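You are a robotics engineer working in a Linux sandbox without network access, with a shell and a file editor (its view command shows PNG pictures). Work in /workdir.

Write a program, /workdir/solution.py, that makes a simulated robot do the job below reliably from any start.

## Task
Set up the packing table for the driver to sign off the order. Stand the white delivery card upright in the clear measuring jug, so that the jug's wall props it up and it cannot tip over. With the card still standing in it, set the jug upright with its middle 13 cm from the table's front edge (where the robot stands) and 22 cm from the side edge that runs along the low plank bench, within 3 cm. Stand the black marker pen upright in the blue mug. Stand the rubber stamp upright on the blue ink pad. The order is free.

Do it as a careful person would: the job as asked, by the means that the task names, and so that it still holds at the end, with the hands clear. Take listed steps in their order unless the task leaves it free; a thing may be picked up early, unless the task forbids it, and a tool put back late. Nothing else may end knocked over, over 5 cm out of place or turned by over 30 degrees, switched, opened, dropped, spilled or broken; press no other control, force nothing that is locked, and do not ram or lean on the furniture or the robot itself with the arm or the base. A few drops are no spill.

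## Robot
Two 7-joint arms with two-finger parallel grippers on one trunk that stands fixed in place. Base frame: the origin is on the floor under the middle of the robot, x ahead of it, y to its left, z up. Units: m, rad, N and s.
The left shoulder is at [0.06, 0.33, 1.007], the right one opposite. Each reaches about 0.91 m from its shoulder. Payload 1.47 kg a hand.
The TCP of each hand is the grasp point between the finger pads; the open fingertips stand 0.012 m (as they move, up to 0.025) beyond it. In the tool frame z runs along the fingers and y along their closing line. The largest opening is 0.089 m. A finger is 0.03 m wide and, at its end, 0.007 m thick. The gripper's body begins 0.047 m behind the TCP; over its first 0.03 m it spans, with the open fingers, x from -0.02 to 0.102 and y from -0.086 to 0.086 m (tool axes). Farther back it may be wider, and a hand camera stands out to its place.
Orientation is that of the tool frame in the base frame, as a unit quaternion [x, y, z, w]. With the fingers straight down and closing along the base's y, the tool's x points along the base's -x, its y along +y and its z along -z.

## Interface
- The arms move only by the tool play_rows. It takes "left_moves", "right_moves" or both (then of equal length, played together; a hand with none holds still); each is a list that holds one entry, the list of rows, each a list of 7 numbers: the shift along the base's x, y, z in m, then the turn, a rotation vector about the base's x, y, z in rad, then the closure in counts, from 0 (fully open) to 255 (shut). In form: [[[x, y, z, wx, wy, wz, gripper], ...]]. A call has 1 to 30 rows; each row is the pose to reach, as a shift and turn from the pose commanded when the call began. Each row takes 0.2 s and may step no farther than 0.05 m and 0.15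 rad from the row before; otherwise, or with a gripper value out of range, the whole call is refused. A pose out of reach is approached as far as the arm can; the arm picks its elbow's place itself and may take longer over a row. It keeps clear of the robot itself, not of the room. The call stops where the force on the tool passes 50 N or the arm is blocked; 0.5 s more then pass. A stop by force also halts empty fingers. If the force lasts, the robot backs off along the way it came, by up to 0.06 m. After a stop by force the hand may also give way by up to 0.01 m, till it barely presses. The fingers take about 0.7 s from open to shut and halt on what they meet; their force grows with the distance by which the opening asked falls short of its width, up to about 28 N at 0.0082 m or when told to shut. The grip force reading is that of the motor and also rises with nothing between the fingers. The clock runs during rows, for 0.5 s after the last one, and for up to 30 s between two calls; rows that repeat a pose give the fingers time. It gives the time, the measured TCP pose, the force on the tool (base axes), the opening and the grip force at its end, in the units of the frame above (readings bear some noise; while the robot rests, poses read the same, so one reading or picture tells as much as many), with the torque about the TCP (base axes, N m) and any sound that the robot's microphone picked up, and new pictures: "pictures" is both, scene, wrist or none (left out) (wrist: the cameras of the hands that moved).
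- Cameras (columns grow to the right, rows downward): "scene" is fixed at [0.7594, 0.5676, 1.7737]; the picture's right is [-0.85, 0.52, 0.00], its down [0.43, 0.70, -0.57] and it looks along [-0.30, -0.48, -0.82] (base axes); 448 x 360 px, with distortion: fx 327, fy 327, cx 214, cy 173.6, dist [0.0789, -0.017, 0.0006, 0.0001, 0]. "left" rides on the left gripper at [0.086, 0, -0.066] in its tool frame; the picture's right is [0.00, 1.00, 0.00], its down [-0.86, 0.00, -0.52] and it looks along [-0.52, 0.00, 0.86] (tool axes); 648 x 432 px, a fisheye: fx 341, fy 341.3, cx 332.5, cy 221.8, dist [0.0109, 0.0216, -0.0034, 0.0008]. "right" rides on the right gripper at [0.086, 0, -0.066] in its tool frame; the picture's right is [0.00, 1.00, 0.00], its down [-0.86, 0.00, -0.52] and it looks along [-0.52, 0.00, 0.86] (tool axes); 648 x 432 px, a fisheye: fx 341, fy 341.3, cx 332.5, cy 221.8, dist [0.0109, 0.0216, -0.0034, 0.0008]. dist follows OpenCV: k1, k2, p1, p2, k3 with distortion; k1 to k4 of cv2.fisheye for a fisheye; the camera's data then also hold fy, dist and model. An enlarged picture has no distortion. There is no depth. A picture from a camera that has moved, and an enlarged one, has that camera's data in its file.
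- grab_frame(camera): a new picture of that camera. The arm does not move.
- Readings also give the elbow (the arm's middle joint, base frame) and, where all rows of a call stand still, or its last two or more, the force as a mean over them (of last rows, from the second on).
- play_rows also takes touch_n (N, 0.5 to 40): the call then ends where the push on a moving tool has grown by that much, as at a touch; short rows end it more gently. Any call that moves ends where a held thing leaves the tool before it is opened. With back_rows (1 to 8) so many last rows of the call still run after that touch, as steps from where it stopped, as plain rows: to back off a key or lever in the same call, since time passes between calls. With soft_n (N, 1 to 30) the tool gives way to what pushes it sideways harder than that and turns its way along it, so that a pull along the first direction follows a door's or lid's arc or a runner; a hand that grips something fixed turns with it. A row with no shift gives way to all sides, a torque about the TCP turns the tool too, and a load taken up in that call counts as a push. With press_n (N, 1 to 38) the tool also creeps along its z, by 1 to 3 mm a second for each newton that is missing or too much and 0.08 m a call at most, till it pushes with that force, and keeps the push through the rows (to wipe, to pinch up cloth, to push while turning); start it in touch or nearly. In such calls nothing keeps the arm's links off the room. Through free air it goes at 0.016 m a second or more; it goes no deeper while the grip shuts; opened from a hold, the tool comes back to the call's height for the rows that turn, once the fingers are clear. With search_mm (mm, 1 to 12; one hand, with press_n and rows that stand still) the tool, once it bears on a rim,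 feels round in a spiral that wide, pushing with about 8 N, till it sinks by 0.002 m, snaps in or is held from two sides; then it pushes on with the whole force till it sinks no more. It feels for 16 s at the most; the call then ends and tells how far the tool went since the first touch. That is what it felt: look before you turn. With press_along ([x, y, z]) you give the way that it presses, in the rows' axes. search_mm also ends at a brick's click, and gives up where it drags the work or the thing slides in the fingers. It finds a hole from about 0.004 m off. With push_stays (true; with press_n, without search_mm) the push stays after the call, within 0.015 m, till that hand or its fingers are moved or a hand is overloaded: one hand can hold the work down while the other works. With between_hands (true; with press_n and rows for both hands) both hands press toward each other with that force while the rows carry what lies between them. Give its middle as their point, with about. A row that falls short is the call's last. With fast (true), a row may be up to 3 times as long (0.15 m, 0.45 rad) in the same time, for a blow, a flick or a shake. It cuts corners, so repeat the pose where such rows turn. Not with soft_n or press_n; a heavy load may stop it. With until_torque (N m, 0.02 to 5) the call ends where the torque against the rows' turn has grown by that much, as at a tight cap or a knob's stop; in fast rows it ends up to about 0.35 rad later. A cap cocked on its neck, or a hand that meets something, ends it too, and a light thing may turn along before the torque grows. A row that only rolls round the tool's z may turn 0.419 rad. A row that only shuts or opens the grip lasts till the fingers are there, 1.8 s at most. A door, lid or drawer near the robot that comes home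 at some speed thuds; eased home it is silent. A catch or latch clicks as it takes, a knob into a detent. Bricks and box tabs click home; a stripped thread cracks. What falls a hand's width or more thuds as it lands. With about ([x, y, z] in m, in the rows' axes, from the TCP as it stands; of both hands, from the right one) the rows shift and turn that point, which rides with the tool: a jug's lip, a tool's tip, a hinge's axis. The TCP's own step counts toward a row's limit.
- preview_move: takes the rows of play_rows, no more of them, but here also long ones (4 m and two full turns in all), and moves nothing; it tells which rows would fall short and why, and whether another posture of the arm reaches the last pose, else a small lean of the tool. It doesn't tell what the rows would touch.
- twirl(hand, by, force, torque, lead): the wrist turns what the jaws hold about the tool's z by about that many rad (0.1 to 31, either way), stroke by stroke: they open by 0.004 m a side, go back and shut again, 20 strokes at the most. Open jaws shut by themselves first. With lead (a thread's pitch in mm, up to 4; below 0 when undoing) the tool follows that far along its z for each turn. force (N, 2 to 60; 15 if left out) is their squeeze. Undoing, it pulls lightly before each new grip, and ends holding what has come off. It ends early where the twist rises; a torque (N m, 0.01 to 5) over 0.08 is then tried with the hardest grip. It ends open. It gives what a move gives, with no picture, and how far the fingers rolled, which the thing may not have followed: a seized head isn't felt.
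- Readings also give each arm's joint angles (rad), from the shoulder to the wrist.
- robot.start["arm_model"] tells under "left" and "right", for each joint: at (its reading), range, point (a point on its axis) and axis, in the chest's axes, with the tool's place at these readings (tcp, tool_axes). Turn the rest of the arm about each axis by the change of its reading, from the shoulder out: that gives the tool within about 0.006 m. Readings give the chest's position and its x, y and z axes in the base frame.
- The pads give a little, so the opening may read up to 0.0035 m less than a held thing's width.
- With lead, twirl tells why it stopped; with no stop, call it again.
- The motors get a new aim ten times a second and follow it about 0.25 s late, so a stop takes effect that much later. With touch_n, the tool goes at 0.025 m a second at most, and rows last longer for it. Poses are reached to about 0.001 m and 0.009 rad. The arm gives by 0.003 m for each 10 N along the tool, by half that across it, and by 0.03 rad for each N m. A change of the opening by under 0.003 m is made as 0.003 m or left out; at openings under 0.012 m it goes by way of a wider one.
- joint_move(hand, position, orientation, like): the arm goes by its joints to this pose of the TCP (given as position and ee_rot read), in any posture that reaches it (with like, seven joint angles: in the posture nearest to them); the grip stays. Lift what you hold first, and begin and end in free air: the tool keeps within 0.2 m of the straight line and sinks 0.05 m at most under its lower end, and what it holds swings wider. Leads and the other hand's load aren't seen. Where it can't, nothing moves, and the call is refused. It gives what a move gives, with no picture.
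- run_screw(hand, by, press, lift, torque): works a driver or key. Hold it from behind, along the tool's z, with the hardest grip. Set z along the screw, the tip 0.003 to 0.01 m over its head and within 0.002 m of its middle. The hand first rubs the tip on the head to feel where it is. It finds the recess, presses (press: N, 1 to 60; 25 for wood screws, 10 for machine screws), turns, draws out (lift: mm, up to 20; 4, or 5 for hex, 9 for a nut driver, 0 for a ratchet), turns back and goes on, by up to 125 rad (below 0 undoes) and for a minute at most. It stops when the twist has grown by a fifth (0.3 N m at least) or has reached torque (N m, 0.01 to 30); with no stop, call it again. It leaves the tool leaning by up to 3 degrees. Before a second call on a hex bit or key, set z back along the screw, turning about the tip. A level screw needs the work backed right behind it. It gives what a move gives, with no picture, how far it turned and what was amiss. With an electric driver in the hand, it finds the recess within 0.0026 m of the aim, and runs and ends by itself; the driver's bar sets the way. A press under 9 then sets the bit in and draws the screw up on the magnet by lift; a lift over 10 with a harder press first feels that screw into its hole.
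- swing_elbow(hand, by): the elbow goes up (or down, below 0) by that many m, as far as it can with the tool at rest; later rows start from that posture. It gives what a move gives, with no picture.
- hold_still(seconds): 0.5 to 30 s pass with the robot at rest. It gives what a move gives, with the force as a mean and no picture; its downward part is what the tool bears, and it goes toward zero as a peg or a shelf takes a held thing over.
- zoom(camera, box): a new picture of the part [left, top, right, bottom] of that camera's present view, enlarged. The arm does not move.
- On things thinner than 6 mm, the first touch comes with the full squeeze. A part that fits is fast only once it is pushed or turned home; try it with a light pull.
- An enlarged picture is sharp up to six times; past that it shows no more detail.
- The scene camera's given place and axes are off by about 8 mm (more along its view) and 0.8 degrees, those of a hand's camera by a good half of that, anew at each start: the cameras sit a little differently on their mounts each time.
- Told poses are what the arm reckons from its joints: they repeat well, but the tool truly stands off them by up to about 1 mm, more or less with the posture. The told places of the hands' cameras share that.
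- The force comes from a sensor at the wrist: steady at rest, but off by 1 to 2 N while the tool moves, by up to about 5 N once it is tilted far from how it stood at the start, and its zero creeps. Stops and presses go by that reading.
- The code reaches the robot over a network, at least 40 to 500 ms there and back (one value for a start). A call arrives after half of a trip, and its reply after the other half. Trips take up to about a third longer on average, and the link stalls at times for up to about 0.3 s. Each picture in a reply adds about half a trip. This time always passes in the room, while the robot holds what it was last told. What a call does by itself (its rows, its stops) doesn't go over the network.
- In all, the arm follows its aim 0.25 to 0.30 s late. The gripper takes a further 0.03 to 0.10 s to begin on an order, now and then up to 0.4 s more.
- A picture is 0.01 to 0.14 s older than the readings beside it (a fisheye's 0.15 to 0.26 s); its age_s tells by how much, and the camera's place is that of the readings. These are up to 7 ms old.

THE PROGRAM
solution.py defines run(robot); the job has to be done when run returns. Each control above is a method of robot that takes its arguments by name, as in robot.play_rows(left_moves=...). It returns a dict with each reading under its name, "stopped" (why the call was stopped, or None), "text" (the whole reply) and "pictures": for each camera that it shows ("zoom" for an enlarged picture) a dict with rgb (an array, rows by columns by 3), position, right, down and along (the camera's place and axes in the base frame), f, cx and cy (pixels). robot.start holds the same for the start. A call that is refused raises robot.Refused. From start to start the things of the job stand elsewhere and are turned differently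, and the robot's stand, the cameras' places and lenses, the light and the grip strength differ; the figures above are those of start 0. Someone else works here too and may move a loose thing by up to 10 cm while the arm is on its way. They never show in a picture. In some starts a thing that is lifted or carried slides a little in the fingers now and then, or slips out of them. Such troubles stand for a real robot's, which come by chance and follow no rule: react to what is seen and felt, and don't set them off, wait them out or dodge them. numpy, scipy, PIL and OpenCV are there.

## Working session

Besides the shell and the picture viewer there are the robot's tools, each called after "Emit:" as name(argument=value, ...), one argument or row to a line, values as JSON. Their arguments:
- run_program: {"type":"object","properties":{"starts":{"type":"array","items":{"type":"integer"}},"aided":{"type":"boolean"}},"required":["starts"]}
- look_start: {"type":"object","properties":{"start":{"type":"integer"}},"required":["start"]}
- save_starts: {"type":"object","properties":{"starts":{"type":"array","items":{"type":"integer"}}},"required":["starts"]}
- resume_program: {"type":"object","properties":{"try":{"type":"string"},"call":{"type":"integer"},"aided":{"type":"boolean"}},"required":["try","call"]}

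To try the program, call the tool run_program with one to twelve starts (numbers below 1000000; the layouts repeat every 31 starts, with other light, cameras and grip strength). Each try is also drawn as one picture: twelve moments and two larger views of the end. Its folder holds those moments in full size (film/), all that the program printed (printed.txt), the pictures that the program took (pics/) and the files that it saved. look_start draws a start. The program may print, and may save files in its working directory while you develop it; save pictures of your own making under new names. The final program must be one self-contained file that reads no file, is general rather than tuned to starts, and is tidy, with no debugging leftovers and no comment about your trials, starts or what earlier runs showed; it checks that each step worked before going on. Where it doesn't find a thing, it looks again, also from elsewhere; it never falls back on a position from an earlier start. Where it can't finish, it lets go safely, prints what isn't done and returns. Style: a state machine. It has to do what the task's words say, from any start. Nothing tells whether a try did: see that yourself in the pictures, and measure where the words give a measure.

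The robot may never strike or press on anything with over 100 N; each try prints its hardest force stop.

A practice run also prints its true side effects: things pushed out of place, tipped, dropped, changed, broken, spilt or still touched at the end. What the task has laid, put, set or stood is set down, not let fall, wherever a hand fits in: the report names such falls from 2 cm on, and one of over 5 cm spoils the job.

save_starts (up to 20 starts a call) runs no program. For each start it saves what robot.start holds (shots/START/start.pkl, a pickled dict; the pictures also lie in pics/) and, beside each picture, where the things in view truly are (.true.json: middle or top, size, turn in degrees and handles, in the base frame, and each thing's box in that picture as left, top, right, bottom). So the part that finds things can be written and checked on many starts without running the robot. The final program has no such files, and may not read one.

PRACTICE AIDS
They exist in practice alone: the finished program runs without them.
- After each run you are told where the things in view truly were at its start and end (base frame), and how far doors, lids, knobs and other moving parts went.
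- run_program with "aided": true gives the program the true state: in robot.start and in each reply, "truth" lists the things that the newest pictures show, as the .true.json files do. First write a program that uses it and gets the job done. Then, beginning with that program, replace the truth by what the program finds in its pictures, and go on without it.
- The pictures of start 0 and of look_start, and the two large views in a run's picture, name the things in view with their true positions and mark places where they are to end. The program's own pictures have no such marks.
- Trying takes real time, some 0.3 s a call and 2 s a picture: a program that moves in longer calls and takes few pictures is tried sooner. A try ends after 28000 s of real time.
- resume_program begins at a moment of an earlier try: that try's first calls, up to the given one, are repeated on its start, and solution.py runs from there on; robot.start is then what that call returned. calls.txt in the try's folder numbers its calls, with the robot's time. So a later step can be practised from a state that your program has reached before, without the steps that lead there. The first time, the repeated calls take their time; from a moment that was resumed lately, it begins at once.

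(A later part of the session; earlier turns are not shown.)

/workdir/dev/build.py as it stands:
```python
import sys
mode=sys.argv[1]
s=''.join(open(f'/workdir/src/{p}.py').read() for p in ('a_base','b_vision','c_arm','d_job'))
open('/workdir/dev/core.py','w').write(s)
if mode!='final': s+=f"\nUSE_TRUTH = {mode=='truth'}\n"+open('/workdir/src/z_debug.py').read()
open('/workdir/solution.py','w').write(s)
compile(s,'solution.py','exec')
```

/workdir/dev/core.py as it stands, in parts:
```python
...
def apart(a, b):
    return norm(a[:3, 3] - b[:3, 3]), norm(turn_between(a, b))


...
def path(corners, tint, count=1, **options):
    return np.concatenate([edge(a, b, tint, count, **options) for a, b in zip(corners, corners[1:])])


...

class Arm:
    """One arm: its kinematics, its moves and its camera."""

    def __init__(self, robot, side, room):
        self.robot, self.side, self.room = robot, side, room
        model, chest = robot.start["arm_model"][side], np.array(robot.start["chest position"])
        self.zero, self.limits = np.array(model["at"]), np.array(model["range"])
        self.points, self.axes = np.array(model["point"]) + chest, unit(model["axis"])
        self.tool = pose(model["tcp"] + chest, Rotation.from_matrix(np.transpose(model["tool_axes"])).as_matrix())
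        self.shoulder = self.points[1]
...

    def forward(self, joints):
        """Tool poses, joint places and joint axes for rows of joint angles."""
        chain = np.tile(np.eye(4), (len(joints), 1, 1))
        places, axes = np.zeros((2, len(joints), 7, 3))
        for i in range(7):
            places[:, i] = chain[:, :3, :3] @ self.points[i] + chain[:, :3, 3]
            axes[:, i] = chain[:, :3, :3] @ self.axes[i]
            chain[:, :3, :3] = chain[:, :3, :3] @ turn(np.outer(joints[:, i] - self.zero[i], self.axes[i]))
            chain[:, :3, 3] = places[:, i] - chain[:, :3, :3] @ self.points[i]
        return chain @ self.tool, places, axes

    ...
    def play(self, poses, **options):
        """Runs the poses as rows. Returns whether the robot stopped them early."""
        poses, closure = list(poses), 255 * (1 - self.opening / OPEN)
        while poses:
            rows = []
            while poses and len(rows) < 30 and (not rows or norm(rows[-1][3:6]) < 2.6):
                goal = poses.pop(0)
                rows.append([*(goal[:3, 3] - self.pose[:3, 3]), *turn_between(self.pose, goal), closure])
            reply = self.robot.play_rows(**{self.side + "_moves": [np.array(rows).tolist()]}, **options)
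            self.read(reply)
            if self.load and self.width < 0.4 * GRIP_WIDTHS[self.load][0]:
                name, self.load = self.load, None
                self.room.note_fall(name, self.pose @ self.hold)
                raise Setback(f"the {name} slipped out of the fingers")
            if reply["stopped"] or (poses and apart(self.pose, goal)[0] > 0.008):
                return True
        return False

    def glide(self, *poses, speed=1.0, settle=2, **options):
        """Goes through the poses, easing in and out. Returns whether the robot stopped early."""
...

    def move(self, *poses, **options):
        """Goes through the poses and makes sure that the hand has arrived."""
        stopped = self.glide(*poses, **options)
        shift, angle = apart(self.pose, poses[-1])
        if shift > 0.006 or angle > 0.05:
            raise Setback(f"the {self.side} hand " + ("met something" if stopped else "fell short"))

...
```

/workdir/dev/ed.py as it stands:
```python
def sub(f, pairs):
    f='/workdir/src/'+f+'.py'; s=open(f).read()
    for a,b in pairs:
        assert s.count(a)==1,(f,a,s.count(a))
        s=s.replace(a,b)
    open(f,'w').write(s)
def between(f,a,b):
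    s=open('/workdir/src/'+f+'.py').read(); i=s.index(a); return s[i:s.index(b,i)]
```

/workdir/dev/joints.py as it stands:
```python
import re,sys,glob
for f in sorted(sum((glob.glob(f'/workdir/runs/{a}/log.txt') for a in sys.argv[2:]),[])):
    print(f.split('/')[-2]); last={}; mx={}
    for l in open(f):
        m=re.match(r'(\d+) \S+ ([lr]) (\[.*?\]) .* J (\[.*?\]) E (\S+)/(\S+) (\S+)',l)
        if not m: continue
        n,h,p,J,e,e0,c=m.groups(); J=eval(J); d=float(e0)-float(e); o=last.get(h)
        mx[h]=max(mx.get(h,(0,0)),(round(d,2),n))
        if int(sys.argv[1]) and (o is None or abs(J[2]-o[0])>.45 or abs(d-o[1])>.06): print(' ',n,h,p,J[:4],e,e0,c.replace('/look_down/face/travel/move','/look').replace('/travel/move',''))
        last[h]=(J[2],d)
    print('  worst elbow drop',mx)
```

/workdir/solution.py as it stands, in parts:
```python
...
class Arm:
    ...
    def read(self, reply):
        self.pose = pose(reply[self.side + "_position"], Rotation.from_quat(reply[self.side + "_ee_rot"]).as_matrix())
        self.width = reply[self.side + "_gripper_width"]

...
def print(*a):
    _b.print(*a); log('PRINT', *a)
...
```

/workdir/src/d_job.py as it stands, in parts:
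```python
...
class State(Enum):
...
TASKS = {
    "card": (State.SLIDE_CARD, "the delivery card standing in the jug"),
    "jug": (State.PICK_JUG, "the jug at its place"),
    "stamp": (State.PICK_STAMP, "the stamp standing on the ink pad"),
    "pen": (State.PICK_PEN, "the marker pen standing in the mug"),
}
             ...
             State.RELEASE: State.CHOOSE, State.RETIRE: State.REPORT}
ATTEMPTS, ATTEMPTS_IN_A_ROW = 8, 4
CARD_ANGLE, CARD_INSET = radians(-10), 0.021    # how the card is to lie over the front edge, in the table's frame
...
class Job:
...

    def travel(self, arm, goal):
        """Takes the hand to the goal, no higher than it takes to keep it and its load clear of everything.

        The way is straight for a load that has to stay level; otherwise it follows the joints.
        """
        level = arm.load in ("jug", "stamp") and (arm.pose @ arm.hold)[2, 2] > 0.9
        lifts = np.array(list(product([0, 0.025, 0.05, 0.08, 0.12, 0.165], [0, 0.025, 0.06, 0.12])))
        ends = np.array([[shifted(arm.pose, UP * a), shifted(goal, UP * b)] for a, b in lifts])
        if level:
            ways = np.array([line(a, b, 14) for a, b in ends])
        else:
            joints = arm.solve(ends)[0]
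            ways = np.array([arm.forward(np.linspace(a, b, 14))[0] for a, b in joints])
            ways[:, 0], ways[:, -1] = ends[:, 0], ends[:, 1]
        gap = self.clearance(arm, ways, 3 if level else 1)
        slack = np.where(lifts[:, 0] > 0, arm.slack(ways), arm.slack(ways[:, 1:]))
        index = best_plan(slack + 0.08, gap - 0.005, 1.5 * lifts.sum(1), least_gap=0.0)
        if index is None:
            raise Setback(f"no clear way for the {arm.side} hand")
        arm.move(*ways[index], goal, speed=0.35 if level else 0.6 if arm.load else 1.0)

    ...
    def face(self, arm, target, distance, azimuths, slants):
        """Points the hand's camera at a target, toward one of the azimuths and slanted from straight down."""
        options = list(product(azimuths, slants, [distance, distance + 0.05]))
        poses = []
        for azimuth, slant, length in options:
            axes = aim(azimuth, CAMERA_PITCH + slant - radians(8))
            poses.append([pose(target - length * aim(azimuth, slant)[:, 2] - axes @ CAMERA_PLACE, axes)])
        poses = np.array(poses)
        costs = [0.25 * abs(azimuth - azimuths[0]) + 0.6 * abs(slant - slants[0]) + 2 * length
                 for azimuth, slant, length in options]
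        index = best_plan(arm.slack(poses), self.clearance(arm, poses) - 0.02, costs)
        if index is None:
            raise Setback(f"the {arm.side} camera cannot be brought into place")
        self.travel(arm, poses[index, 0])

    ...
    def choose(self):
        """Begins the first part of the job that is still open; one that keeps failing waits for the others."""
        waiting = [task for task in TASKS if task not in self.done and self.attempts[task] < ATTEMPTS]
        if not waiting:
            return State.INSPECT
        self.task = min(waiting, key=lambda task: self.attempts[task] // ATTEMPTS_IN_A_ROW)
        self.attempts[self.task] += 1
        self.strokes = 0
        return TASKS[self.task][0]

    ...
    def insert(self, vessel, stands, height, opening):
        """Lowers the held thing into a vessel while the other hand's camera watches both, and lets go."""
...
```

```bash
cd /workdir; sed -i "s/mx.get(h,(0,0))/mx.get(h,(0,''))/" dev/joints.py; python3 dev/joints.py 1 '032_start138' | cut -c1-150;  python3 dev/joints.py 0 '032*'
```

```text
032_start138
  1 l [0.3545, 0.3767, 1.165] [0.1, -0.8, -0.1, 2.2] 1.25 1.25 survey/sweep/work_with/park
  3 r [0.5226, -0.3292, 1.1476] [0.5, -0.2, -0.3, 1.8] 1.30 1.30 survey/sweep/look
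  48 l [0.5025, 0.1298, 1.0583] [1.5, -1.0, -1.2, 2.6] 1.18 1.30 stand_card/insert/watch/face
  57 l [0.3298, 0.4294, 1.1477] [-0.1, -1.0, -0.1, 2.4] 1.22 1.22 check/holds/locate/seek/<genexpr>/work_with/park
  62 r [0.541, -0.2241, 1.0338] [1.3, -0.4, -1.4, 2.2] 1.28 1.30 check/holds/look
  64 r [0.4025, 0.017, 1.0301] [1.5, -0.0, -0.3, 2.2] 1.30 1.30 check/holds/look
  67 r [0.5452, -0.0584, 1.0661] [1.4, -0.1, -0.8, 2.0] 1.30 1.30 pick_jug/locate/seek/<genexpr>/look
  80 r [0.5259, -0.371, 1.0648] [1.8, 0.7, -2.2, 2.2] 1.24 1.30 check/holds/locate/seek/<genexpr>/look
  82 r [0.3301, -0.4293, 1.1465] [1.9, 1.1, -2.8, 2.3] 1.19 1.22 pick_stamp/locate/seek/<genexpr>/work_with/park
  100 l [0.4559, 0.4238, 0.9711] [-0.3, -0.5, 0.2, 2.8] 1.29 1.29 check/holds/<genexpr>/look
  113 r [0.4152, 0.0649, 1.036] [2.6, 0.3, -1.5, 2.6] 1.29 1.30 stand_pen/insert/watch/face
  122 r [0.3299, -0.4303, 1.1471] [2.1, 1.0, -2.8, 2.4] 1.20 1.22 check/holds/locate/seek/<genexpr>/work_with/park
  125 l [0.4391, 0.1559, 1.0177] [-0.2, -0.8, 0.8, 2.8] 1.23 1.28 check/holds/look
  127 l [0.3984, 0.0778, 1.0337] [-0.4, -1.1, 1.3, 2.5] 1.16 1.30 check/holds/look
  129 l [0.4618, 0.3172, 1.0124] [-0.5, -0.2, 0.1, 2.4] 1.30 1.30 check/holds/look
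  133 r [0.5258, -0.3735, 1.0657] [2.1, 0.5, -2.3, 2.2] 1.28 1.30 inspect/holds/locate/seek/<genexpr>/look
  135 r [0.4609, -0.3102, 1.017] [2.4, 1.2, -2.0, 2.8] 1.14 1.27 inspect/holds/look
  137 r [0.4273, -0.5079, 1.0339] [1.6, 0.3, -2.6, 2.4] 1.30 1.30 inspect/holds/look
  139 r [0.439, -0.2678, 1.009] [1.9, 2.0, -2.0, 2.4] 0.89 1.30 inspect/holds/look
  142 r [0.5407, -0.4439, 1.1057] [1.3, 1.1, -2.1, 1.9] 1.17 1.30 slide_card/seek/sweep/look
  146 r [0.5548, -0.028, 1.1059] [1.6, 0.7, -1.7, 1.6] 1.23 1.29 slide_card/seek/sweep/look
  148 r [0.3307, -0.4298, 1.1468] [1.7, 1.2, -2.7, 2.3] 1.17 1.22 slide_card/seek/sweep/work_with/park
  149 l [0.549, 0.1226, 1.1052] [-0.8, -0.2, 1.0, 1.8] 1.30 1.30 slide_card/seek/sweep/look
  155 l [0.3306, 0.4302, 1.1462] [-1.0, -1.0, 0.3, 2.4] 1.21 1.22 slide_card/seek/sweep/work_with/park
  156 r [0.5289, -0.4612, 1.1052] [1.3, 0.9, -2.1, 2.0] 1.21 1.30 slide_card/seek/sweep/look
  160 r [0.5757, -0.0337, 1.1054] [1.3, 0.6, -1.4, 1.4] 1.24 1.28 slide_card/seek/sweep/look
  162 r [0.3305, -0.4301, 1.1465] [1.6, 1.2, -2.7, 2.3] 1.16 1.22 slide_card/seek/sweep/work_with/park
  163 l [0.5346, 0.1066, 1.1055] [-0.8, -0.4, 1.1, 1.9] 1.29 1.30 slide_card/seek/sweep/look
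  169 l [0.3303, 0.4296, 1.1468] [-1.0, -1.0, 0.3, 2.4] 1.21 1.22 check/holds/locate/seek/<genexpr>/work_with/park
  170 r [0.5248, -0.3736, 1.0654] [1.5, 1.0, -2.1, 2.2] 1.19 1.30 check/holds/locate/seek/<genexpr>/look
  174 r [0.427, -0.5071, 1.0335] [1.6, 0.3, -2.7, 2.4] 1.30 1.30 check/holds/look
  176 r [0.4345, -0.2778, 1.0025] [2.1, 1.6, -1.9, 2.4] 1.02 1.30 check/holds/look
  179 r [0.5404, -0.4437, 1.1055] [1.5, 0.8, -2.0, 2.0] 1.23 1.30 slide_card/seek/sweep/look
  183 r [0.555, -0.0279, 1.1057] [1.7, 0.4, -1.5, 1.6] 1.28 1.29 slide_card/seek/sweep/look
  185 r [0.3302, -0.4295, 1.1465] [1.9, 1.1, -2.8, 2.3] 1.19 1.22 slide_card/seek/sweep/work_with/park
  186 l [0.5486, 0.1219, 1.1059] [-0.6, -0.1, 0.9, 1.8] 1.30 1.30 slide_card/seek/sweep/look
  192 l [0.3306, 0.4296, 1.1463] [-0.9, -1.0, 0.2, 2.4] 1.21 1.22 slide_card/seek/sweep/work_with/park
  193 r [0.5289, -0.4615, 1.1057] [1.6, 0.6, -2.2, 2.0] 1.26 1.30 slide_card/seek/sweep/look
  197 r [0.5756, -0.0342, 1.1053] [1.2, 0.4, -1.1, 1.4] 1.27 1.28 slide_card/seek/sweep/look
  199 r [0.3301, -0.4299, 1.1468] [0.4, -1.1, -0.4, 2.3] 1.19 1.22 slide_card/seek/sweep/work_with/park
  200 l [0.5337, 0.1069, 1.1061] [-0.7, -0.3, 1.0, 1.9] 1.29 1.30 slide_card/seek/sweep/look
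  204 l [0.5626, 0.4498, 1.1047] [-1.7, -0.5, 1.4, 1.8] 1.27 1.30 slide_card/seek/sweep/look
  206 l [0.3304, 0.4293, 1.1472] [-0.9, -1.0, 0.2, 2.4] 1.21 1.22 check/holds/locate/seek/<genexpr>/work_with/park
  209 r [0.4622, -0.3097, 1.017] [0.4, -0.6, -0.1, 2.7] 1.27 1.27 check/holds/look
  211 r [0.4271, -0.508, 1.0344] [0.7, -1.5, -1.3, 2.5] 1.04 1.30 check/holds/look
  213 r [0.4351, -0.2783, 1.0019] [1.0, -0.2, -0.3, 2.4] 1.30 1.30 check/holds/look
  216 r [0.5262, -0.3743, 1.0654] [1.0, -0.6, -0.9, 2.2] 1.27 1.30 inspect/holds/locate/seek/<genexpr>/look
  218 r [0.4609, -0.3096, 1.0177] [0.7, -0.7, -0.3, 2.7] 1.27 1.27 inspect/holds/look
  220 r [0.4273, -0.5073, 1.0337] [0.7, -1.7, -1.3, 2.4] 0.99 1.30 inspect/holds/look
  222 r [0.4353, -0.2774, 1.0026] [1.2, -0.3, -0.5, 2.4] 1.30 1.30 inspect/holds/look
  225 r [0.5253, -0.3744, 1.066] [1.2, -0.7, -1.0, 2.2] 1.24 1.30 inspect/holds/locate/seek/<genexpr>/look
  227 r [0.33, -0.4294, 1.1464] [0.8, -1.2, -0.4, 2.3] 1.16 1.22 inspect/holds/locate/seek/<genexpr>/work_with/park
  230 l [0.4553, 0.4238, 0.9717] [-1.0, -0.9, 1.1, 2.9] 1.21 1.29 inspect/holds/<genexpr>/look
  232 l [0.5226, 0.1897, 1.0652] [-0.5, -0.4, 0.7, 2.2] 1.29 1.30 inspect/holds/locate/seek/<genexpr>/look
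  234 l [0.4385, 0.1555, 1.0168] [-0.4, -1.0, 1.1, 2.8] 1.19 1.28 inspect/holds/look
  236 l [0.3992, 0.0777, 1.0337] [-0.4, -1.2, 1.3, 2.5] 1.14 1.30 inspect/holds/look
  238 l [0.4618, 0.3177, 1.012] [-0.6, -0.2, 0.1, 2.4] 1.31 1.30 inspect/holds/look
  worst elbow drop {'l': (0.16, '236'), 'r': (0.41, '141')}
032_start135
  worst elbow drop {'l': (0.21, '163'), 'r': (0.12, '123')}
032_start138
  worst elbow drop {'l': (0.16, '236'), 'r': (0.41, '141')}
032_start140
  worst elbow drop {'l': (0.28, '307'), 'r': (0.13, '188')}
```

```bash
cd /workdir; grep -n -B9 -A3 'PRINT STAND_CARD' runs/032_start140/log.txt | sed 's/ J \[.*\] E [0-9./]*//' | cut -c1-170
```

```text
95-      * card [0.555, -0.25, 0.891] 168.0 0 [0.89, 0.893]
96-   plan bring_in 3 of 6 slack 0.55 gap 0.025 cost -0.30
97-63 168.2 r [0.5293, -0.2414, 0.891] w 0.0024 F [0.0, 0.3, 0.3] pick_card/bring_in/move  
98-      * card [0.593, -0.25, 0.891] 168.0 0 [0.89, 0.893]
99-   plan plan 11 of 22 slack 0.73 gap 0.010 cost 0.00
100-64 175.0 r [0.5922, -0.2443, 1.0493] w 0.0024 F [0.0, 0.3, 0.8] stand_card/insert/travel/move  
101-      * card [0.62, -0.3, 1.037] 116.0 89 [0.984, 1.09]
102-65 177.2 r [0.6127, -0.2068, 1.0629] w 0.0 F [0.0, -0.1, 0.6] stand_card/insert/travel/move stopped in row 9 (right hand): the held thing left the tool; the commanded
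103-      * card [0.588, -0.234, 0.821] 92.0 180 [0.82, 0.822]
104:PRINT STAND_CARD: the card slipped out of the fingers
105-66 178.4 r [0.6127, -0.2069, 1.0628] w 0.0348 F [0.2, 0.0, 0.4] release/grip  
106-67 180.7 r [0.5945, -0.1678, 1.1181] w 0.0348 F [0.3, 0.2, 0.3] release/withdraw  
107-68 184.8 r [0.5713, -0.2684, 1.0062] w 0.0888 F [0.1, 0.1, 0.4] slide_card/seek/<genexpr>/look_down/face/travel/move  
--
157-101 268.4 r [0.4621, -0.24, 0.8214] w 0.0024 F [-0.1, -0.2, 0.5] pick_card/take/grip  
158-102 270.9 r [0.4916, -0.2395, 0.8915] w 0.0024 F [0.0, 0.3, 0.1] pick_card/move  
159-      * card [0.556, -0.249, 0.891] 167.0 180 [0.89, 0.893]
160-   plan bring_in 5 of 6 slack 0.58 gap 0.017 cost -0.51
161-103 273.1 r [0.5559, -0.2398, 0.8914] w 0.0024 F [0.2, 0.2, 0.0] pick_card/bring_in/move  
162-      * card [0.621, -0.249, 0.891] 167.0 180 [0.889, 0.893]
163-   plan plan 11 of 22 slack 0.73 gap 0.010 cost 0.00
164-104 275.6 r [0.5648, -0.248, 1.0186] w 0.0 F [0.6, 0.0, 0.0] stand_card/insert/travel/move stopped in row 9 (right hand): the held thing left the tool; the commanded 
165-      * card [0.642, -0.218, 0.821] 155.0 180 [0.82, 0.822]
166:PRINT STAND_CARD: the card slipped out of the fingers
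167-105 277.0 r [0.5646, -0.2479, 1.0185] w 0.0348 F [0.2, 0.1, 0.2] release/grip  
168-106 279.3 r [0.5103, -0.2041, 1.0214] w 0.0348 F [0.1, 0.0, 0.0] release/withdraw  
169-107 284.4 r [0.5059, -0.2525, 0.9385] w 0.0885 F [0.0, -0.2, 0.4] slide_card/seek/<genexpr>/look_down/face/travel/move  
--
207-131 341.5 r [0.4609, -0.242, 0.8216] w 0.0024 F [0.1, 0.3, 0.5] pick_card/take/grip  
208-132 344.0 r [0.4909, -0.2429, 0.8913] w 0.0024 F [-0.1, -0.2, 0.5] pick_card/move  
209-      * card [0.555, -0.249, 0.891] 169.0 180 [0.889, 0.893]
210-   plan bring_in 5 of 6 slack 0.54 gap 0.017 cost -0.51
211-133 346.2 r [0.5551, -0.2429, 0.8918] w 0.0024 F [-0.1, -0.1, 0.6] pick_card/bring_in/move  
212-      * card [0.619, -0.249, 0.891] 169.0 179 [0.889, 0.893]
213-   plan plan 11 of 22 slack 0.73 gap 0.010 cost 0.00
214-134 353.1 r [0.6101, -0.2535, 1.0536] w 0.0 F [0.1, 0.0, 0.3] stand_card/insert/travel/move stopped in row 30 (right hand): the held thing left the tool; the commande
215-      * card [0.585, -0.315, 0.821] 125.0 0 [0.82, 0.822]
216:PRINT STAND_CARD: the card slipped out of the fingers
217-135 354.5 r [0.6101, -0.2533, 1.0537] w 0.0348 F [0.2, 0.0, 0.6] release/grip  
218-136 356.8 r [0.584, -0.2014, 1.0924] w 0.0348 F [-0.2, 0.2, 0.2] release/withdraw  
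219-137 361.5 r [0.6089, -0.0887, 1.0655] w 0.0888 F [0.0, -0.4, 0.3] pick_jug/locate/seek/<genexpr>/look_down/face/travel/move  
```

```bash
cd /workdir; python3 - <<'EOF'
import sys; sys.path.insert(0,'dev')
from ed import *
sub('c_arm',[('''            if reply["stopped"] or (poses and apart(self.pose, goal)[0] > 0.008):
''','''            if reply["stopped"] or (poses and not self.is_at(goal, 0.008)):
'''),
('''    def move(self, *poses, **options):
        """Goes through the poses and makes sure that the hand has arrived."""
        stopped = self.glide(*poses, **options)
        shift, angle = apart(self.pose, poses[-1])
        if shift > 0.006 or angle > 0.05:
''','''    def move(self, *poses, tolerance=ARRIVAL, **options):
        """Goes through the poses and makes sure that the hand has arrived."""
        stopped = self.glide(*poses, **options)
        if not self.is_at(poses[-1], tolerance):
'''),
('''    def forward(self, joints):''','''    def is_at(self, goal, tolerance):
        shift, angle = apart(self.pose, goal)
        return max(shift, 0.12 * angle) < tolerance

    def forward(self, joints):'''),
('''class Arm:
''','''ARRIVAL, ROUGH_ARRIVAL = 0.006, 0.08     # how near to its goal a hand has to come: to work, and to take a picture


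class Arm:
''')])
sub('d_job',[('def travel(self, arm, goal):','def travel(self, arm, goal, tolerance=ARRIVAL):'),
('''goal, speed=0.35 if level''','''goal, tolerance=tolerance, speed=0.35 if level'''),
('self.travel(arm, poses[index, 0])','self.travel(arm, poses[index, 0], ROUGH_ARRIVAL)'),
('ATTEMPTS, ATTEMPTS_IN_A_ROW = 8, 4','ATTEMPTS, ATTEMPTS_IN_A_ROW = 12, 4'),
(between('d_job','        waiting = [task for task in TASKS','        self.attempts[self.task] += 1'),
'''        rounds = {task: tries // ATTEMPTS_IN_A_ROW for task, tries in self.attempts.items()
                  if task not in self.done and tries < ATTEMPTS}
        if not rounds:
            return State.INSPECT
        if "card" in rounds and "jug" in rounds:
            rounds["jug"] += 1       # the jug is to be moved with the card in it
        self.task = min(rounds, key=rounds.get)
''')])
EOF
python3 dev/build.py debug; export OMP_NUM_THREADS=1; (python3 dev/fake.py 0 0 $(seq 0 15) > /tmp/o1.txt 2>&1 &); python3 dev/fake.py 0 0 $(seq 16 30) > /tmp/o2.txt 2>&1; sleep 25; cat /tmp/o1.txt /tmp/o2.txt | cut -c1-200 | tr '\n' ' '
```

```text
0 4  |  1 4  |  2 4  |  3 4  |  4 4  |  5 4  |  6 4  |  7 4  |  8 4 travel(0.19,0.030) |  9 4  |  10 4  |  11 4  |  12 4  |  13 4 pick_pen(0.13,0.006) |  14 4  |  15 4  |  16 4  |  17 4  |  18 4  |  19 4  |  20 4  |  21 4  |  22 4  |  23 4  |  24 4  |  25 4  |  26 4 travel(0.16,0.031) |  27 4  |  28 4  |  29 4  |  30 4  |  
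```

```bash
cd /workdir; python3 dev/build.py final; awk 'length>120' solution.py; cp solution.py dev/final_v4.py; rm -rf dev/src_v4; cp -r src dev/src_v4; python3 - <<'EOF'
import ast,re
s=open('/workdir/solution.py').read(); t=ast.parse(s)
names=set()
for n in ast.walk(t):
    if isinstance(n,(ast.FunctionDef,ast.ClassDef)): names.add(n.name)
    if isinstance(n,ast.Name) and isinstance(n.ctx,ast.Store): names.add(n.id)
    if isinstance(n,ast.alias): names.add(n.asname or n.name)
print([n for n in names if len(re.findall(r'\b'+re.escape(n)+r'\b',s,re.I))<2])
EOF
diff dev/final_v3.py solution.py | grep -c '^[<>]'
```

```text
[]
54
```

Emit:
run_program(
  starts=[146,147,148,149,150,151,152,153,154,155,156,157],
  aided=false,
)

```text
start 146: the program ran to its end; ended at 452 s after 178 calls; force stops 0; side effects: none; picture: runs/033_start146/film.png
truly, at the start (base frame, m): delivery card middle [0.659, -0.27, 0.821], turned 62.0 degrees; measuring jug middle [0.698, -0.091, 0.892], turned -90.0 degrees; packing table front top [0.685, 0.1, 0.82], turned -90.0 degrees; marker pen middle [0.574, -0.058, 0.829], turned -88.0 degrees; mug middle [0.706, 0.116, 0.867], turned -6.0 degrees; rubber stamp middle [0.586, 0.14, 0.859], turned -118.0 degrees; ink pad top [0.593, 0.378, 0.834], turned -119.0 degrees
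truly, at the end (base frame, m): delivery card middle [0.678, -0.449, 0.886], turned 82.0 degrees; measuring jug middle [0.678, -0.437, 0.892], turned -105.0 degrees; packing table front top [0.685, 0.1, 0.82], turned -90.0 degrees; marker pen middle [0.689, 0.114, 0.895], turned -62.0 degrees; mug middle [0.706, 0.116, 0.867], turned -6.0 degrees; rubber stamp middle [0.592, 0.378, 0.873], turned -118.0 degrees; ink pad top [0.593, 0.378, 0.834], turned -119.0 degrees; ink pad middle [0.625, 0.36, 0.828], turned -119.0 degrees
truly, parts that move: green stapler cover turns from 4 (shut) to 125 (open) degrees: 4.5 at the start, 4.5 to 4.5 on the way, 4.5 at the end; green stapler magazine turns from 14 (shut) to 0 (open) degrees: 14 at the start, 14 to 14 on the way, 14 at the end; black stapler magazine turns from 14 (shut) to 0 (open) degrees: 14 at the start, 14 to 14 on the way, 14 at the end; staple drawer slides from 0 (shut) to 300 (open) mm: 0 at the start, 0 to 0 on the way, 0 at the end; black stapler cover turns from 4 (shut) to 125 (open) degrees: 4.5 at the start, 4.5 to 4.5 on the way, 4.5 at the end; label drawer slides from 0 (shut) to 300 (open) mm: 0 at the start, 0 to 0 on the way, 0 at the end
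SLIDE_CARD: the card is no longer where it was

start 147: the program ran to its end; ended at 416 s after 159 calls; force stops 0; side effects: none; picture: runs/033_start147/film.png
truly, at the start (base frame, m): delivery card middle [0.609, -0.264, 0.821], turned 27.0 degrees; measuring jug middle [0.628, -0.11, 0.892], turned -90.0 degrees; packing table front top [0.635, 0.1, 0.82], turned -90.0 degrees; marker pen middle [0.574, 0.103, 0.829], turned -108.0 degrees; mug middle [0.699, 0.103, 0.867], turned -81.0 degrees; rubber stamp middle [0.692, 0.231, 0.859], turned 58.0 degrees; ink pad top [0.588, 0.447, 0.834], turned -147.0 degrees
truly, at the end (base frame, m): delivery card middle [0.632, -0.438, 0.883], turned 99.0 degrees; measuring jug middle [0.625, -0.435, 0.892], turned -105.0 degrees; packing table front top [0.635, 0.1, 0.82], turned -90.0 degrees; marker pen middle [0.704, 0.102, 0.894], turned -56.0 degrees; mug middle [0.699, 0.103, 0.867], turned -81.0 degrees; rubber stamp middle [0.586, 0.446, 0.873], turned 28.0 degrees; ink pad top [0.588, 0.447, 0.834], turned -147.0 degrees; ink pad middle [0.608, 0.417, 0.828], turned -147.0 degrees
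truly, parts that move: green stapler cover turns from 4 (shut) to 125 (open) degrees: 4.5 at the start, 4.5 to 4.5 on the way, 4.5 at the end; green stapler magazine turns from 14 (shut) to 0 (open) degrees: 14 at the start, 14 to 14 on the way, 14 at the end; black stapler magazine turns from 14 (shut) to 0 (open) degrees: 14 at the start, 14 to 14 on the way, 14 at the end; staple drawer slides from 0 (shut) to 300 (open) mm: 0 at the start, 0 to 0 on the way, 0 at the end; black stapler cover turns from 4 (shut) to 125 (open) degrees: 4.5 at the start, 4.5 to 4.5 on the way, 4.5 at the end; label drawer slides from 0 (shut) to 300 (open) mm: 0 at the start, 0 to 0 on the way, 0 at the end

start 148: the program ran to its end; ended at 451 s after 162 calls; force stops 0; side effects: none; picture: runs/033_start148/film.png
truly, at the start (base frame, m): delivery card middle [0.632, -0.188, 0.821], turned -56.0 degrees; measuring jug middle [0.684, 0.021, 0.892], turned -90.0 degrees; packing table front top [0.685, 0.15, 0.82], turned -90.0 degrees; marker pen middle [0.6, 0.1, 0.829], turned -90.0 degrees; mug middle [0.63, 0.276, 0.867], turned -125.0 degrees; rubber stamp middle [0.745, 0.277, 0.859], turned -74.0 degrees; ink pad top [0.645, 0.551, 0.834], turned 171.0 degrees
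truly, at the end (base frame, m): delivery card middle [0.686, -0.4, 0.885], turned 104.0 degrees; measuring jug middle [0.677, -0.391, 0.892], turned -105.0 degrees; packing table front top [0.685, 0.15, 0.82], turned -90.0 degrees; marker pen middle [0.652, 0.274, 0.894], turned -50.0 degrees; mug middle [0.63, 0.276, 0.867], turned -125.0 degrees; rubber stamp middle [0.642, 0.55, 0.873], turned -8.0 degrees; ink pad top [0.645, 0.551, 0.834], turned 171.0 degrees
truly, parts that move: green stapler cover turns from 4 (shut) to 125 (open) degrees: 4.5 at the start, 4.5 to 4.5 on the way, 4.5 at the end; green stapler magazine turns from 14 (shut) to 0 (open) degrees: 14 at the start, 14 to 14 on the way, 14 at the end; black stapler magazine turns from 14 (shut) to 0 (open) degrees: 14 at the start, 14 to 14 on the way, 14 at the end; staple drawer slides from 0 (shut) to 300 (open) mm: 0 at the start, 0 to 0 on the way, 0 at the end; black stapler cover turns from 4 (shut) to 125 (open) degrees: 4.5 at the start, 4.5 to 4.5 on the way, 4.5 at the end; label drawer slides from 0 (shut) to 300 (open) mm: 0 at the start, 0 to 0 on the way, 0 at the end

start 149: the program ran to its end; ended at 413 s after 163 calls; force stops 0; side effects: none; picture: runs/033_start149/film.png
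truly, at the start (base frame, m): delivery card middle [0.661, -0.174, 0.821], turned -59.0 degrees; measuring jug middle [0.686, 0.021, 0.892], turned -90.0 degrees; packing table front top [0.685, 0.15, 0.82], turned -90.0 degrees; marker pen middle [0.576, -0.007, 0.829], turned 85.0 degrees; mug middle [0.738, 0.18, 0.867], turned 0.0 degrees; rubber stamp middle [0.599, 0.433, 0.859], turned -115.0 degrees; ink pad top [0.584, 0.299, 0.834], turned -74.0 degrees
truly, at the end (base frame, m): delivery card middle [0.687, -0.395, 0.885], turned 100.0 degrees; measuring jug middle [0.679, -0.386, 0.892], turned -105.0 degrees; packing table front top [0.685, 0.15, 0.82], turned -90.0 degrees; marker pen middle [0.724, 0.17, 0.895], turned -54.0 degrees; mug middle [0.738, 0.18, 0.867], turned 0.0 degrees; rubber stamp middle [0.584, 0.3, 0.873], turned -73.0 degrees; ink pad top [0.584, 0.299, 0.834], turned -74.0 degrees; ink pad middle [0.619, 0.309, 0.828], turned -74.0 degrees
truly, parts that move: green stapler cover turns from 4 (shut) to 125 (open) degrees: 4.5 at the start, 4.5 to 4.5 on the way, 4.5 at the end; green stapler magazine turns from 14 (shut) to 0 (open) degrees: 14 at the start, 14 to 14 on the way, 14 at the end; black stapler magazine turns from 14 (shut) to 0 (open) degrees: 14 at the start, 14 to 14 on the way, 14 at the end; staple drawer slides from 0 (shut) to 300 (open) mm: 0 at the start, 0 to 0 on the way, 0 at the end; black stapler cover turns from 4 (shut) to 125 (open) degrees: 4.5 at the start, 4.5 to 4.5 on the way, 4.5 at the end

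start 150: the program ran to its end; ended at 429 s after 166 calls; force stops 0; side effects: none; picture: runs/033_start150/film.png
truly, at the start (base frame, m): delivery card middle [0.63, -0.309, 0.821], turned -157.0 degrees; measuring jug middle [0.661, -0.044, 0.892], turned -90.0 degrees; packing table front top [0.635, 0.15, 0.82], turned -90.0 degrees; marker pen middle [0.561, 0.058, 0.829], turned -96.0 degrees; mug middle [0.662, 0.174, 0.867], turned 33.0 degrees; rubber stamp middle [0.524, 0.225, 0.859], turned 179.0 degrees; ink pad top [0.691, 0.488, 0.834], turned 106.0 degrees
truly, at the end (base frame, m): delivery card middle [0.64, -0.393, 0.885], turned -65.0 degrees; measuring jug middle [0.629, -0.385, 0.892], turned -90.0 degrees; packing table front top [0.635, 0.15, 0.82], turned -90.0 degrees; marker pen middle [0.657, 0.146, 0.894], turned -55.0 degrees; mug middle [0.662, 0.174, 0.867], turned 33.0 degrees; rubber stamp middle [0.691, 0.486, 0.873], turned 107.0 degrees
truly, parts that move: green stapler cover turns from 4 (shut) to 125 (open) degrees: 4.5 at the start, 4.5 to 4.5 on the way, 4.5 at the end; green stapler magazine turns from 14 (shut) to 0 (open) degrees: 14 at the start, 14 to 14 on the way, 14 at the end; black stapler magazine turns from 14 (shut) to 0 (open) degrees: 14 at the start, 14 to 14 on the way, 14 at the end; staple drawer slides from 0 (shut) to 300 (open) mm: 0 at the start, 0 to 0 on the way, 0 at the end; black stapler cover turns from 4 (shut) to 125 (open) degrees: 4.5 at the start, 4.5 to 4.5 on the way, 4.5 at the end
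SLIDE_CARD: the card is no longer where it was

start 151: the program ran to its end; ended at 422 s after 161 calls; force stops 0; side effects: none; picture: runs/033_start151/film.png
truly, at the start (base frame, m): delivery card middle [0.635, -0.217, 0.821], turned -148.0 degrees; measuring jug middle [0.684, 0.049, 0.892], turned -90.0 degrees; packing table front top [0.685, 0.2, 0.82], turned -90.0 degrees; marker pen middle [0.565, 0.061, 0.829], turned 95.0 degrees; mug middle [0.718, 0.218, 0.867], turned -9.0 degrees; rubber stamp middle [0.687, 0.33, 0.859], turned -170.0 degrees; ink pad top [0.638, 0.493, 0.834], turned 43.0 degrees
truly, at the end (base frame, m): delivery card middle [0.688, -0.345, 0.885], turned -71.0 degrees; measuring jug middle [0.677, -0.339, 0.892], turned -105.0 degrees; packing table front top [0.685, 0.2, 0.82], turned -90.0 degrees; marker pen middle [0.7, 0.217, 0.895], turned 3.0 degrees; mug middle [0.718, 0.218, 0.867], turned -9.0 degrees; rubber stamp middle [0.638, 0.492, 0.873], turned -138.0 degrees; ink pad top [0.638, 0.493, 0.834], turned 43.0 degrees; ink pad middle [0.613, 0.52, 0.828], turned 43.0 degrees
truly, parts that move: green stapler cover turns from 4 (shut) to 125 (open) degrees: 4.5 at the start, 4.5 to 4.5 on the way, 4.5 at the end; green stapler magazine turns from 14 (shut) to 0 (open) degrees: 14 at the start, 14 to 14 on the way, 14 at the end; black stapler magazine turns from 14 (shut) to 0 (open) degrees: 14 at the start, 14 to 14 on the way, 14 at the end; black stapler cover turns from 4 (shut) to 125 (open) degrees: 4.5 at the start, 4.5 to 4.5 on the way, 4.5 at the end; staple drawer slides from 0 (shut) to 300 (open) mm: 0 at the start, 0 to 0 on the way, 0 at the end; label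 drawer slides from 0 (shut) to 300 (open) mm: 0 at the start, 0 to 0 on the way, 0 at the end

start 152: the program ran to its end; ended at 538 s after 196 calls; force stops 0; side effects: none; picture: runs/033_start152/film.png
truly, at the start (base frame, m): delivery card middle [0.533, -0.269, 0.821], turned 23.0 degrees; measuring jug middle [0.596, -0.049, 0.892], turned -90.0 degrees; packing table front top [0.585, 0.1, 0.82], turned -90.0 degrees; marker pen middle [0.481, 0.08, 0.829], turned -119.0 degrees; mug middle [0.636, 0.128, 0.867], turned -173.0 degrees; rubber stamp middle [0.479, 0.238, 0.859], turned 128.0 degrees; ink pad top [0.614, 0.323, 0.834], turned -58.0 degrees
truly, at the end (base frame, m): delivery card middle [0.57, -0.393, 0.887], turned -68.0 degrees; measuring jug middle [0.582, -0.438, 0.892], turned -92.0 degrees; packing table front top [0.585, 0.1, 0.82], turned -90.0 degrees; marker pen middle [0.671, 0.113, 0.894], turned -36.0 degrees; mug middle [0.639, 0.123, 0.867], turned -166.0 degrees; rubber stamp middle [0.613, 0.324, 0.873], turned 121.0 degrees; ink pad top [0.614, 0.323, 0.834], turned -58.0 degrees
truly, parts that move: green stapler cover turns from 4 (shut) to 125 (open) degrees: 4.5 at the start, 4.5 to 4.5 on the way, 4.5 at the end; green stapler magazine turns from 14 (shut) to 0 (open) degrees: 14 at the start, 14 to 14 on the way, 14 at the end; black stapler magazine turns from 14 (shut) to 0 (open) degrees: 14 at the start, 14 to 14 on the way, 14 at the end; staple drawer slides from 0 (shut) to 300 (open) mm: 0 at the start, 0 to 0 on the way, 0 at the end; black stapler cover turns from 4 (shut) to 125 (open) degrees: 4.5 at the start, 4.5 to 4.5 on the way, 4.5 at the end; label drawer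 slides from 0 (shut) to 300 (open) mm: 0 at the start, 0 to 0 on the way, 0 at the end
CHECK: not seen: the stamp standing on the ink pad

start 153: the program ran to its end; ended at 396 s after 158 calls; force stops 0; side effects: none; picture: runs/033_start153/film.png
truly, at the start (base frame, m): delivery card middle [0.59, -0.167, 0.821], turned -163.0 degrees; measuring jug middle [0.607, 0.015, 0.892], turned -90.0 degrees; packing table front top [0.635, 0.2, 0.82], turned -90.0 degrees; marker pen middle [0.52, 0.184, 0.829], turned -79.0 degrees; mug middle [0.701, 0.25, 0.867], turned -82.0 degrees; rubber stamp middle [0.72, 0.361, 0.859], turned 16.0 degrees; ink pad top [0.576, 0.408, 0.834], turned 8.0 degrees
truly, at the end (base frame, m): delivery card middle [0.642, -0.345, 0.885], turned -58.0 degrees; measuring jug middle [0.629, -0.338, 0.892], turned -91.0 degrees; packing table front top [0.635, 0.2, 0.82], turned -90.0 degrees; marker pen middle [0.708, 0.249, 0.894], turned -61.0 degrees; mug middle [0.701, 0.25, 0.867], turned -82.0 degrees; rubber stamp middle [0.577, 0.407, 0.873], turned 9.0 degrees; ink pad top [0.576, 0.408, 0.834], turned 8.0 degrees; ink pad middle [0.571, 0.444, 0.828], turned 8.0 degrees
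truly, parts that move: green stapler cover turns from 4 (shut) to 125 (open) degrees: 4.5 at the start, 4.5 to 4.5 on the way, 4.5 at the end; green stapler magazine turns from 14 (shut) to 0 (open) degrees: 14 at the start, 14 to 14 on the way, 14 at the end; black stapler magazine turns from 14 (shut) to 0 (open) degrees: 14 at the start, 14 to 14 on the way, 14 at the end; staple drawer slides from 0 (shut) to 300 (open) mm: 0 at the start, 0 to 0 on the way, 0 at the end; black stapler cover turns from 4 (shut) to 125 (open) degrees: 4.5 at the start, 4.5 to 4.5 on the way, 4.5 at the end; label drawer slides from 0 (shut) to 300 (open) mm: 0 at the start, 0 to 0 on the way, 0 at the end

start 154: the program ran to its end; ended at 478 s after 179 calls; force stops 0; side effects: none; picture: runs/033_start154/film.png
truly, at the start (base frame, m): delivery card middle [0.596, -0.28, 0.821], turned -125.0 degrees; measuring jug middle [0.649, -0.032, 0.892], turned -90.0 degrees; marker pen middle [0.518, -0.098, 0.829], turned 91.0 degrees; mug middle [0.637, 0.157, 0.867], turned 103.0 degrees; rubber stamp middle [0.595, 0.318, 0.859], turned -46.0 degrees; ink pad top [0.609, 0.493, 0.834], turned 42.0 degrees
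truly, at the end (base frame, m): delivery card middle [0.642, -0.397, 0.885], turned -63.0 degrees; measuring jug middle [0.631, -0.39, 0.892], turned -91.0 degrees; packing table front top [0.635, 0.15, 0.82], turned -90.0 degrees; marker pen middle [0.651, 0.122, 0.894], turned -57.0 degrees; mug middle [0.637, 0.157, 0.867], turned 103.0 degrees; rubber stamp middle [0.614, 0.493, 0.873], turned -135.0 degrees; ink pad top [0.609, 0.493, 0.834], turned 42.0 degrees; ink pad middle [0.585, 0.52, 0.828], turned 42.0 degrees
truly, parts that move: green stapler cover turns from 4 (shut) to 125 (open) degrees: 4.5 at the start, 4.5 to 4.5 on the way, 4.5 at the end; green stapler magazine turns from 14 (shut) to 0 (open) degrees: 14 at the start, 14 to 14 on the way, 14 at the end; black stapler magazine turns from 14 (shut) to 0 (open) degrees: 14 at the start, 14 to 14 on the way, 14 at the end; staple drawer slides from 0 (shut) to 300 (open) mm: 0 at the start, 0 to 0 on the way, 0 at the end; black stapler cover turns from 4 (shut) to 125 (open) degrees: 4.5 at the start, 4.5 to 4.5 on the way, 4.5 at the end
SLIDE_CARD: the card is no longer where it was

start 155: the program ran to its end; ended at 422 s after 151 calls; force stops 0; side effects: none; picture: runs/033_start155/film.png
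truly, at the start (base frame, m): delivery card middle [0.561, -0.269, 0.821], turned -22.0 degrees; measuring jug middle [0.577, -0.121, 0.892], turned -90.0 degrees; packing table front top [0.585, 0.15, 0.82], turned -90.0 degrees; marker pen middle [0.5, 0.1, 0.829], turned -90.0 degrees; mug middle [0.613, 0.236, 0.867], turned 177.0 degrees; rubber stamp middle [0.494, 0.211, 0.859], turned 151.0 degrees; ink pad top [0.619, 0.429, 0.834], turned -171.0 degrees
truly, at the end (base frame, m): delivery card middle [0.591, -0.396, 0.885], turned 113.0 degrees; measuring jug middle [0.581, -0.388, 0.892], turned -91.0 degrees; packing table front top [0.585, 0.15, 0.82], turned -90.0 degrees; marker pen middle [0.642, 0.218, 0.894], turned -51.0 degrees; mug middle [0.613, 0.236, 0.867], turned 177.0 degrees; rubber stamp middle [0.618, 0.429, 0.873], turned -171.0 degrees; ink pad top [0.619, 0.429, 0.834], turned -171.0 degrees; ink pad middle [0.624, 0.393, 0.828], turned -171.0 degrees
truly, parts that move: green stapler cover turns from 4 (shut) to 125 (open) degrees: 4.5 at the start, 4.5 to 4.5 on the way, 4.5 at the end; green stapler magazine turns from 14 (shut) to 0 (open) degrees: 14 at the start, 14 to 14 on the way, 14 at the end; black stapler magazine turns from 14 (shut) to 0 (open) degrees: 14 at the start, 14 to 14 on the way, 14 at the end; staple drawer slides from 0 (shut) to 300 (open) mm: 0 at the start, 0 to 0 on the way, 0 at the end; black stapler cover turns from 4 (shut) to 125 (open) degrees: 4.5 at the start, 4.5 to 4.5 on the way, 4.5 at the end

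start 156: the program ran to its end; ended at 388 s after 149 calls; force stops 0; side effects: none; picture: runs/033_start156/film.png
truly, at the start (base frame, m): delivery card middle [0.632, -0.208, 0.821], turned -3.0 degrees; measuring jug middle [0.65, -0.015, 0.892], turned -90.0 degrees; packing table front top [0.635, 0.15, 0.82], turned -90.0 degrees; marker pen middle [0.544, 0.061, 0.829], turned -97.0 degrees; mug middle [0.648, 0.206, 0.867], turned -147.0 degrees; rubber stamp middle [0.65, 0.357, 0.859], turned 136.0 degrees; ink pad top [0.66, 0.551, 0.834], turned 136.0 degrees
truly, at the end (base frame, m): delivery card middle [0.643, -0.397, 0.886], turned 117.0 degrees; measuring jug middle [0.63, -0.388, 0.892], turned -91.0 degrees; packing table front top [0.635, 0.15, 0.82], turned -90.0 degrees; marker pen middle [0.674, 0.199, 0.894], turned -51.0 degrees; mug middle [0.648, 0.206, 0.867], turned -147.0 degrees; rubber stamp middle [0.661, 0.549, 0.873], turned 137.0 degrees; ink pad top [0.66, 0.551, 0.834], turned 136.0 degrees
truly, parts that move: green stapler cover turns from 4 (shut) to 125 (open) degrees: 4.5 at the start, 4.5 to 4.5 on the way, 4.5 at the end; green stapler magazine turns from 14 (shut) to 0 (open) degrees: 14 at the start, 14 to 14 on the way, 14 at the end; black stapler magazine turns from 14 (shut) to 0 (open) degrees: 14 at the start, 14 to 14 on the way, 14 at the end; staple drawer slides from 0 (shut) to 300 (open) mm: 0 at the start, 0 to 0 on the way, 0 at the end; black stapler cover turns from 4 (shut) to 125 (open) degrees: 4.5 at the start, 4.5 to 4.5 on the way, 4.5 at the end

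start 157: the program ran to its end; ended at 430 s after 169 calls; force stops 0; side effects: none; picture: runs/033_start157/film.png
truly, at the start (base frame, m): delivery card middle [0.596, -0.225, 0.821], turned -104.0 degrees; measuring jug middle [0.62, -0.037, 0.892], turned -90.0 degrees; packing table front top [0.635, 0.2, 0.82], turned -90.0 degrees; marker pen middle [0.548, 0.227, 0.829], turned -108.0 degrees; mug middle [0.656, 0.229, 0.867], turned -74.0 degrees; rubber stamp middle [0.552, 0.555, 0.859], turned 53.0 degrees; ink pad top [0.69, 0.425, 0.834], turned -24.0 degrees
truly, at the end (base frame, m): delivery card middle [0.644, -0.344, 0.886], turned -59.0 degrees; measuring jug middle [0.631, -0.337, 0.892], turned -90.0 degrees; packing table front top [0.635, 0.2, 0.82], turned -90.0 degrees; marker pen middle [0.665, 0.231, 0.894], turned -43.0 degrees; mug middle [0.656, 0.229, 0.867], turned -74.0 degrees; rubber stamp middle [0.691, 0.425, 0.873], turned -23.0 degrees; ink pad top [0.69, 0.425, 0.834], turned -24.0 degrees
truly, parts that move: green stapler cover turns from 4 (shut) to 125 (open) degrees: 4.5 at the start, 4.5 to 4.5 on the way, 4.5 at the end; green stapler magazine turns from 14 (shut) to 0 (open) degrees: 14 at the start, 14 to 14 on the way, 14 at the end; black stapler magazine turns from 14 (shut) to 0 (open) degrees: 14 at the start, 14 to 14 on the way, 14 at the end; staple drawer slides from 0 (shut) to 300 (open) mm: 0 at the start, 0 to 0 on the way, 0 at the end; black stapler cover turns from 4 (shut) to 125 (open) degrees: 4.5 at the start, 4.5 to 4.5 on the way, 4.5 at the end
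SLIDE_CARD: the card is no longer where it was
```

```bash
cd /workdir; ls runs/033_start152/pics/*.png | xargs -n1 basename | sed 's/.png//; s/_zoom/z/; s/_left/L/; s/_right/R/' | tr '\n' ' '
```

```text
000L 000R 000_scene 007R 010R 012R 016L 019L 021L 025z 031R 038z 043R 049z 064z 068z 077z 079z 082z 085z 088z 091R 097R 104z 108z 110z 114L 118L 125z 127z 132z 134z 137L 142L 149z 151z 153z 155z 158z 161L 169z 172z 180z 182z 185z 188z 191z 193z 196z 199z 201R 207z 209z 211z 214z 217z 220z 222z 224z 226z 228z 232z 
```

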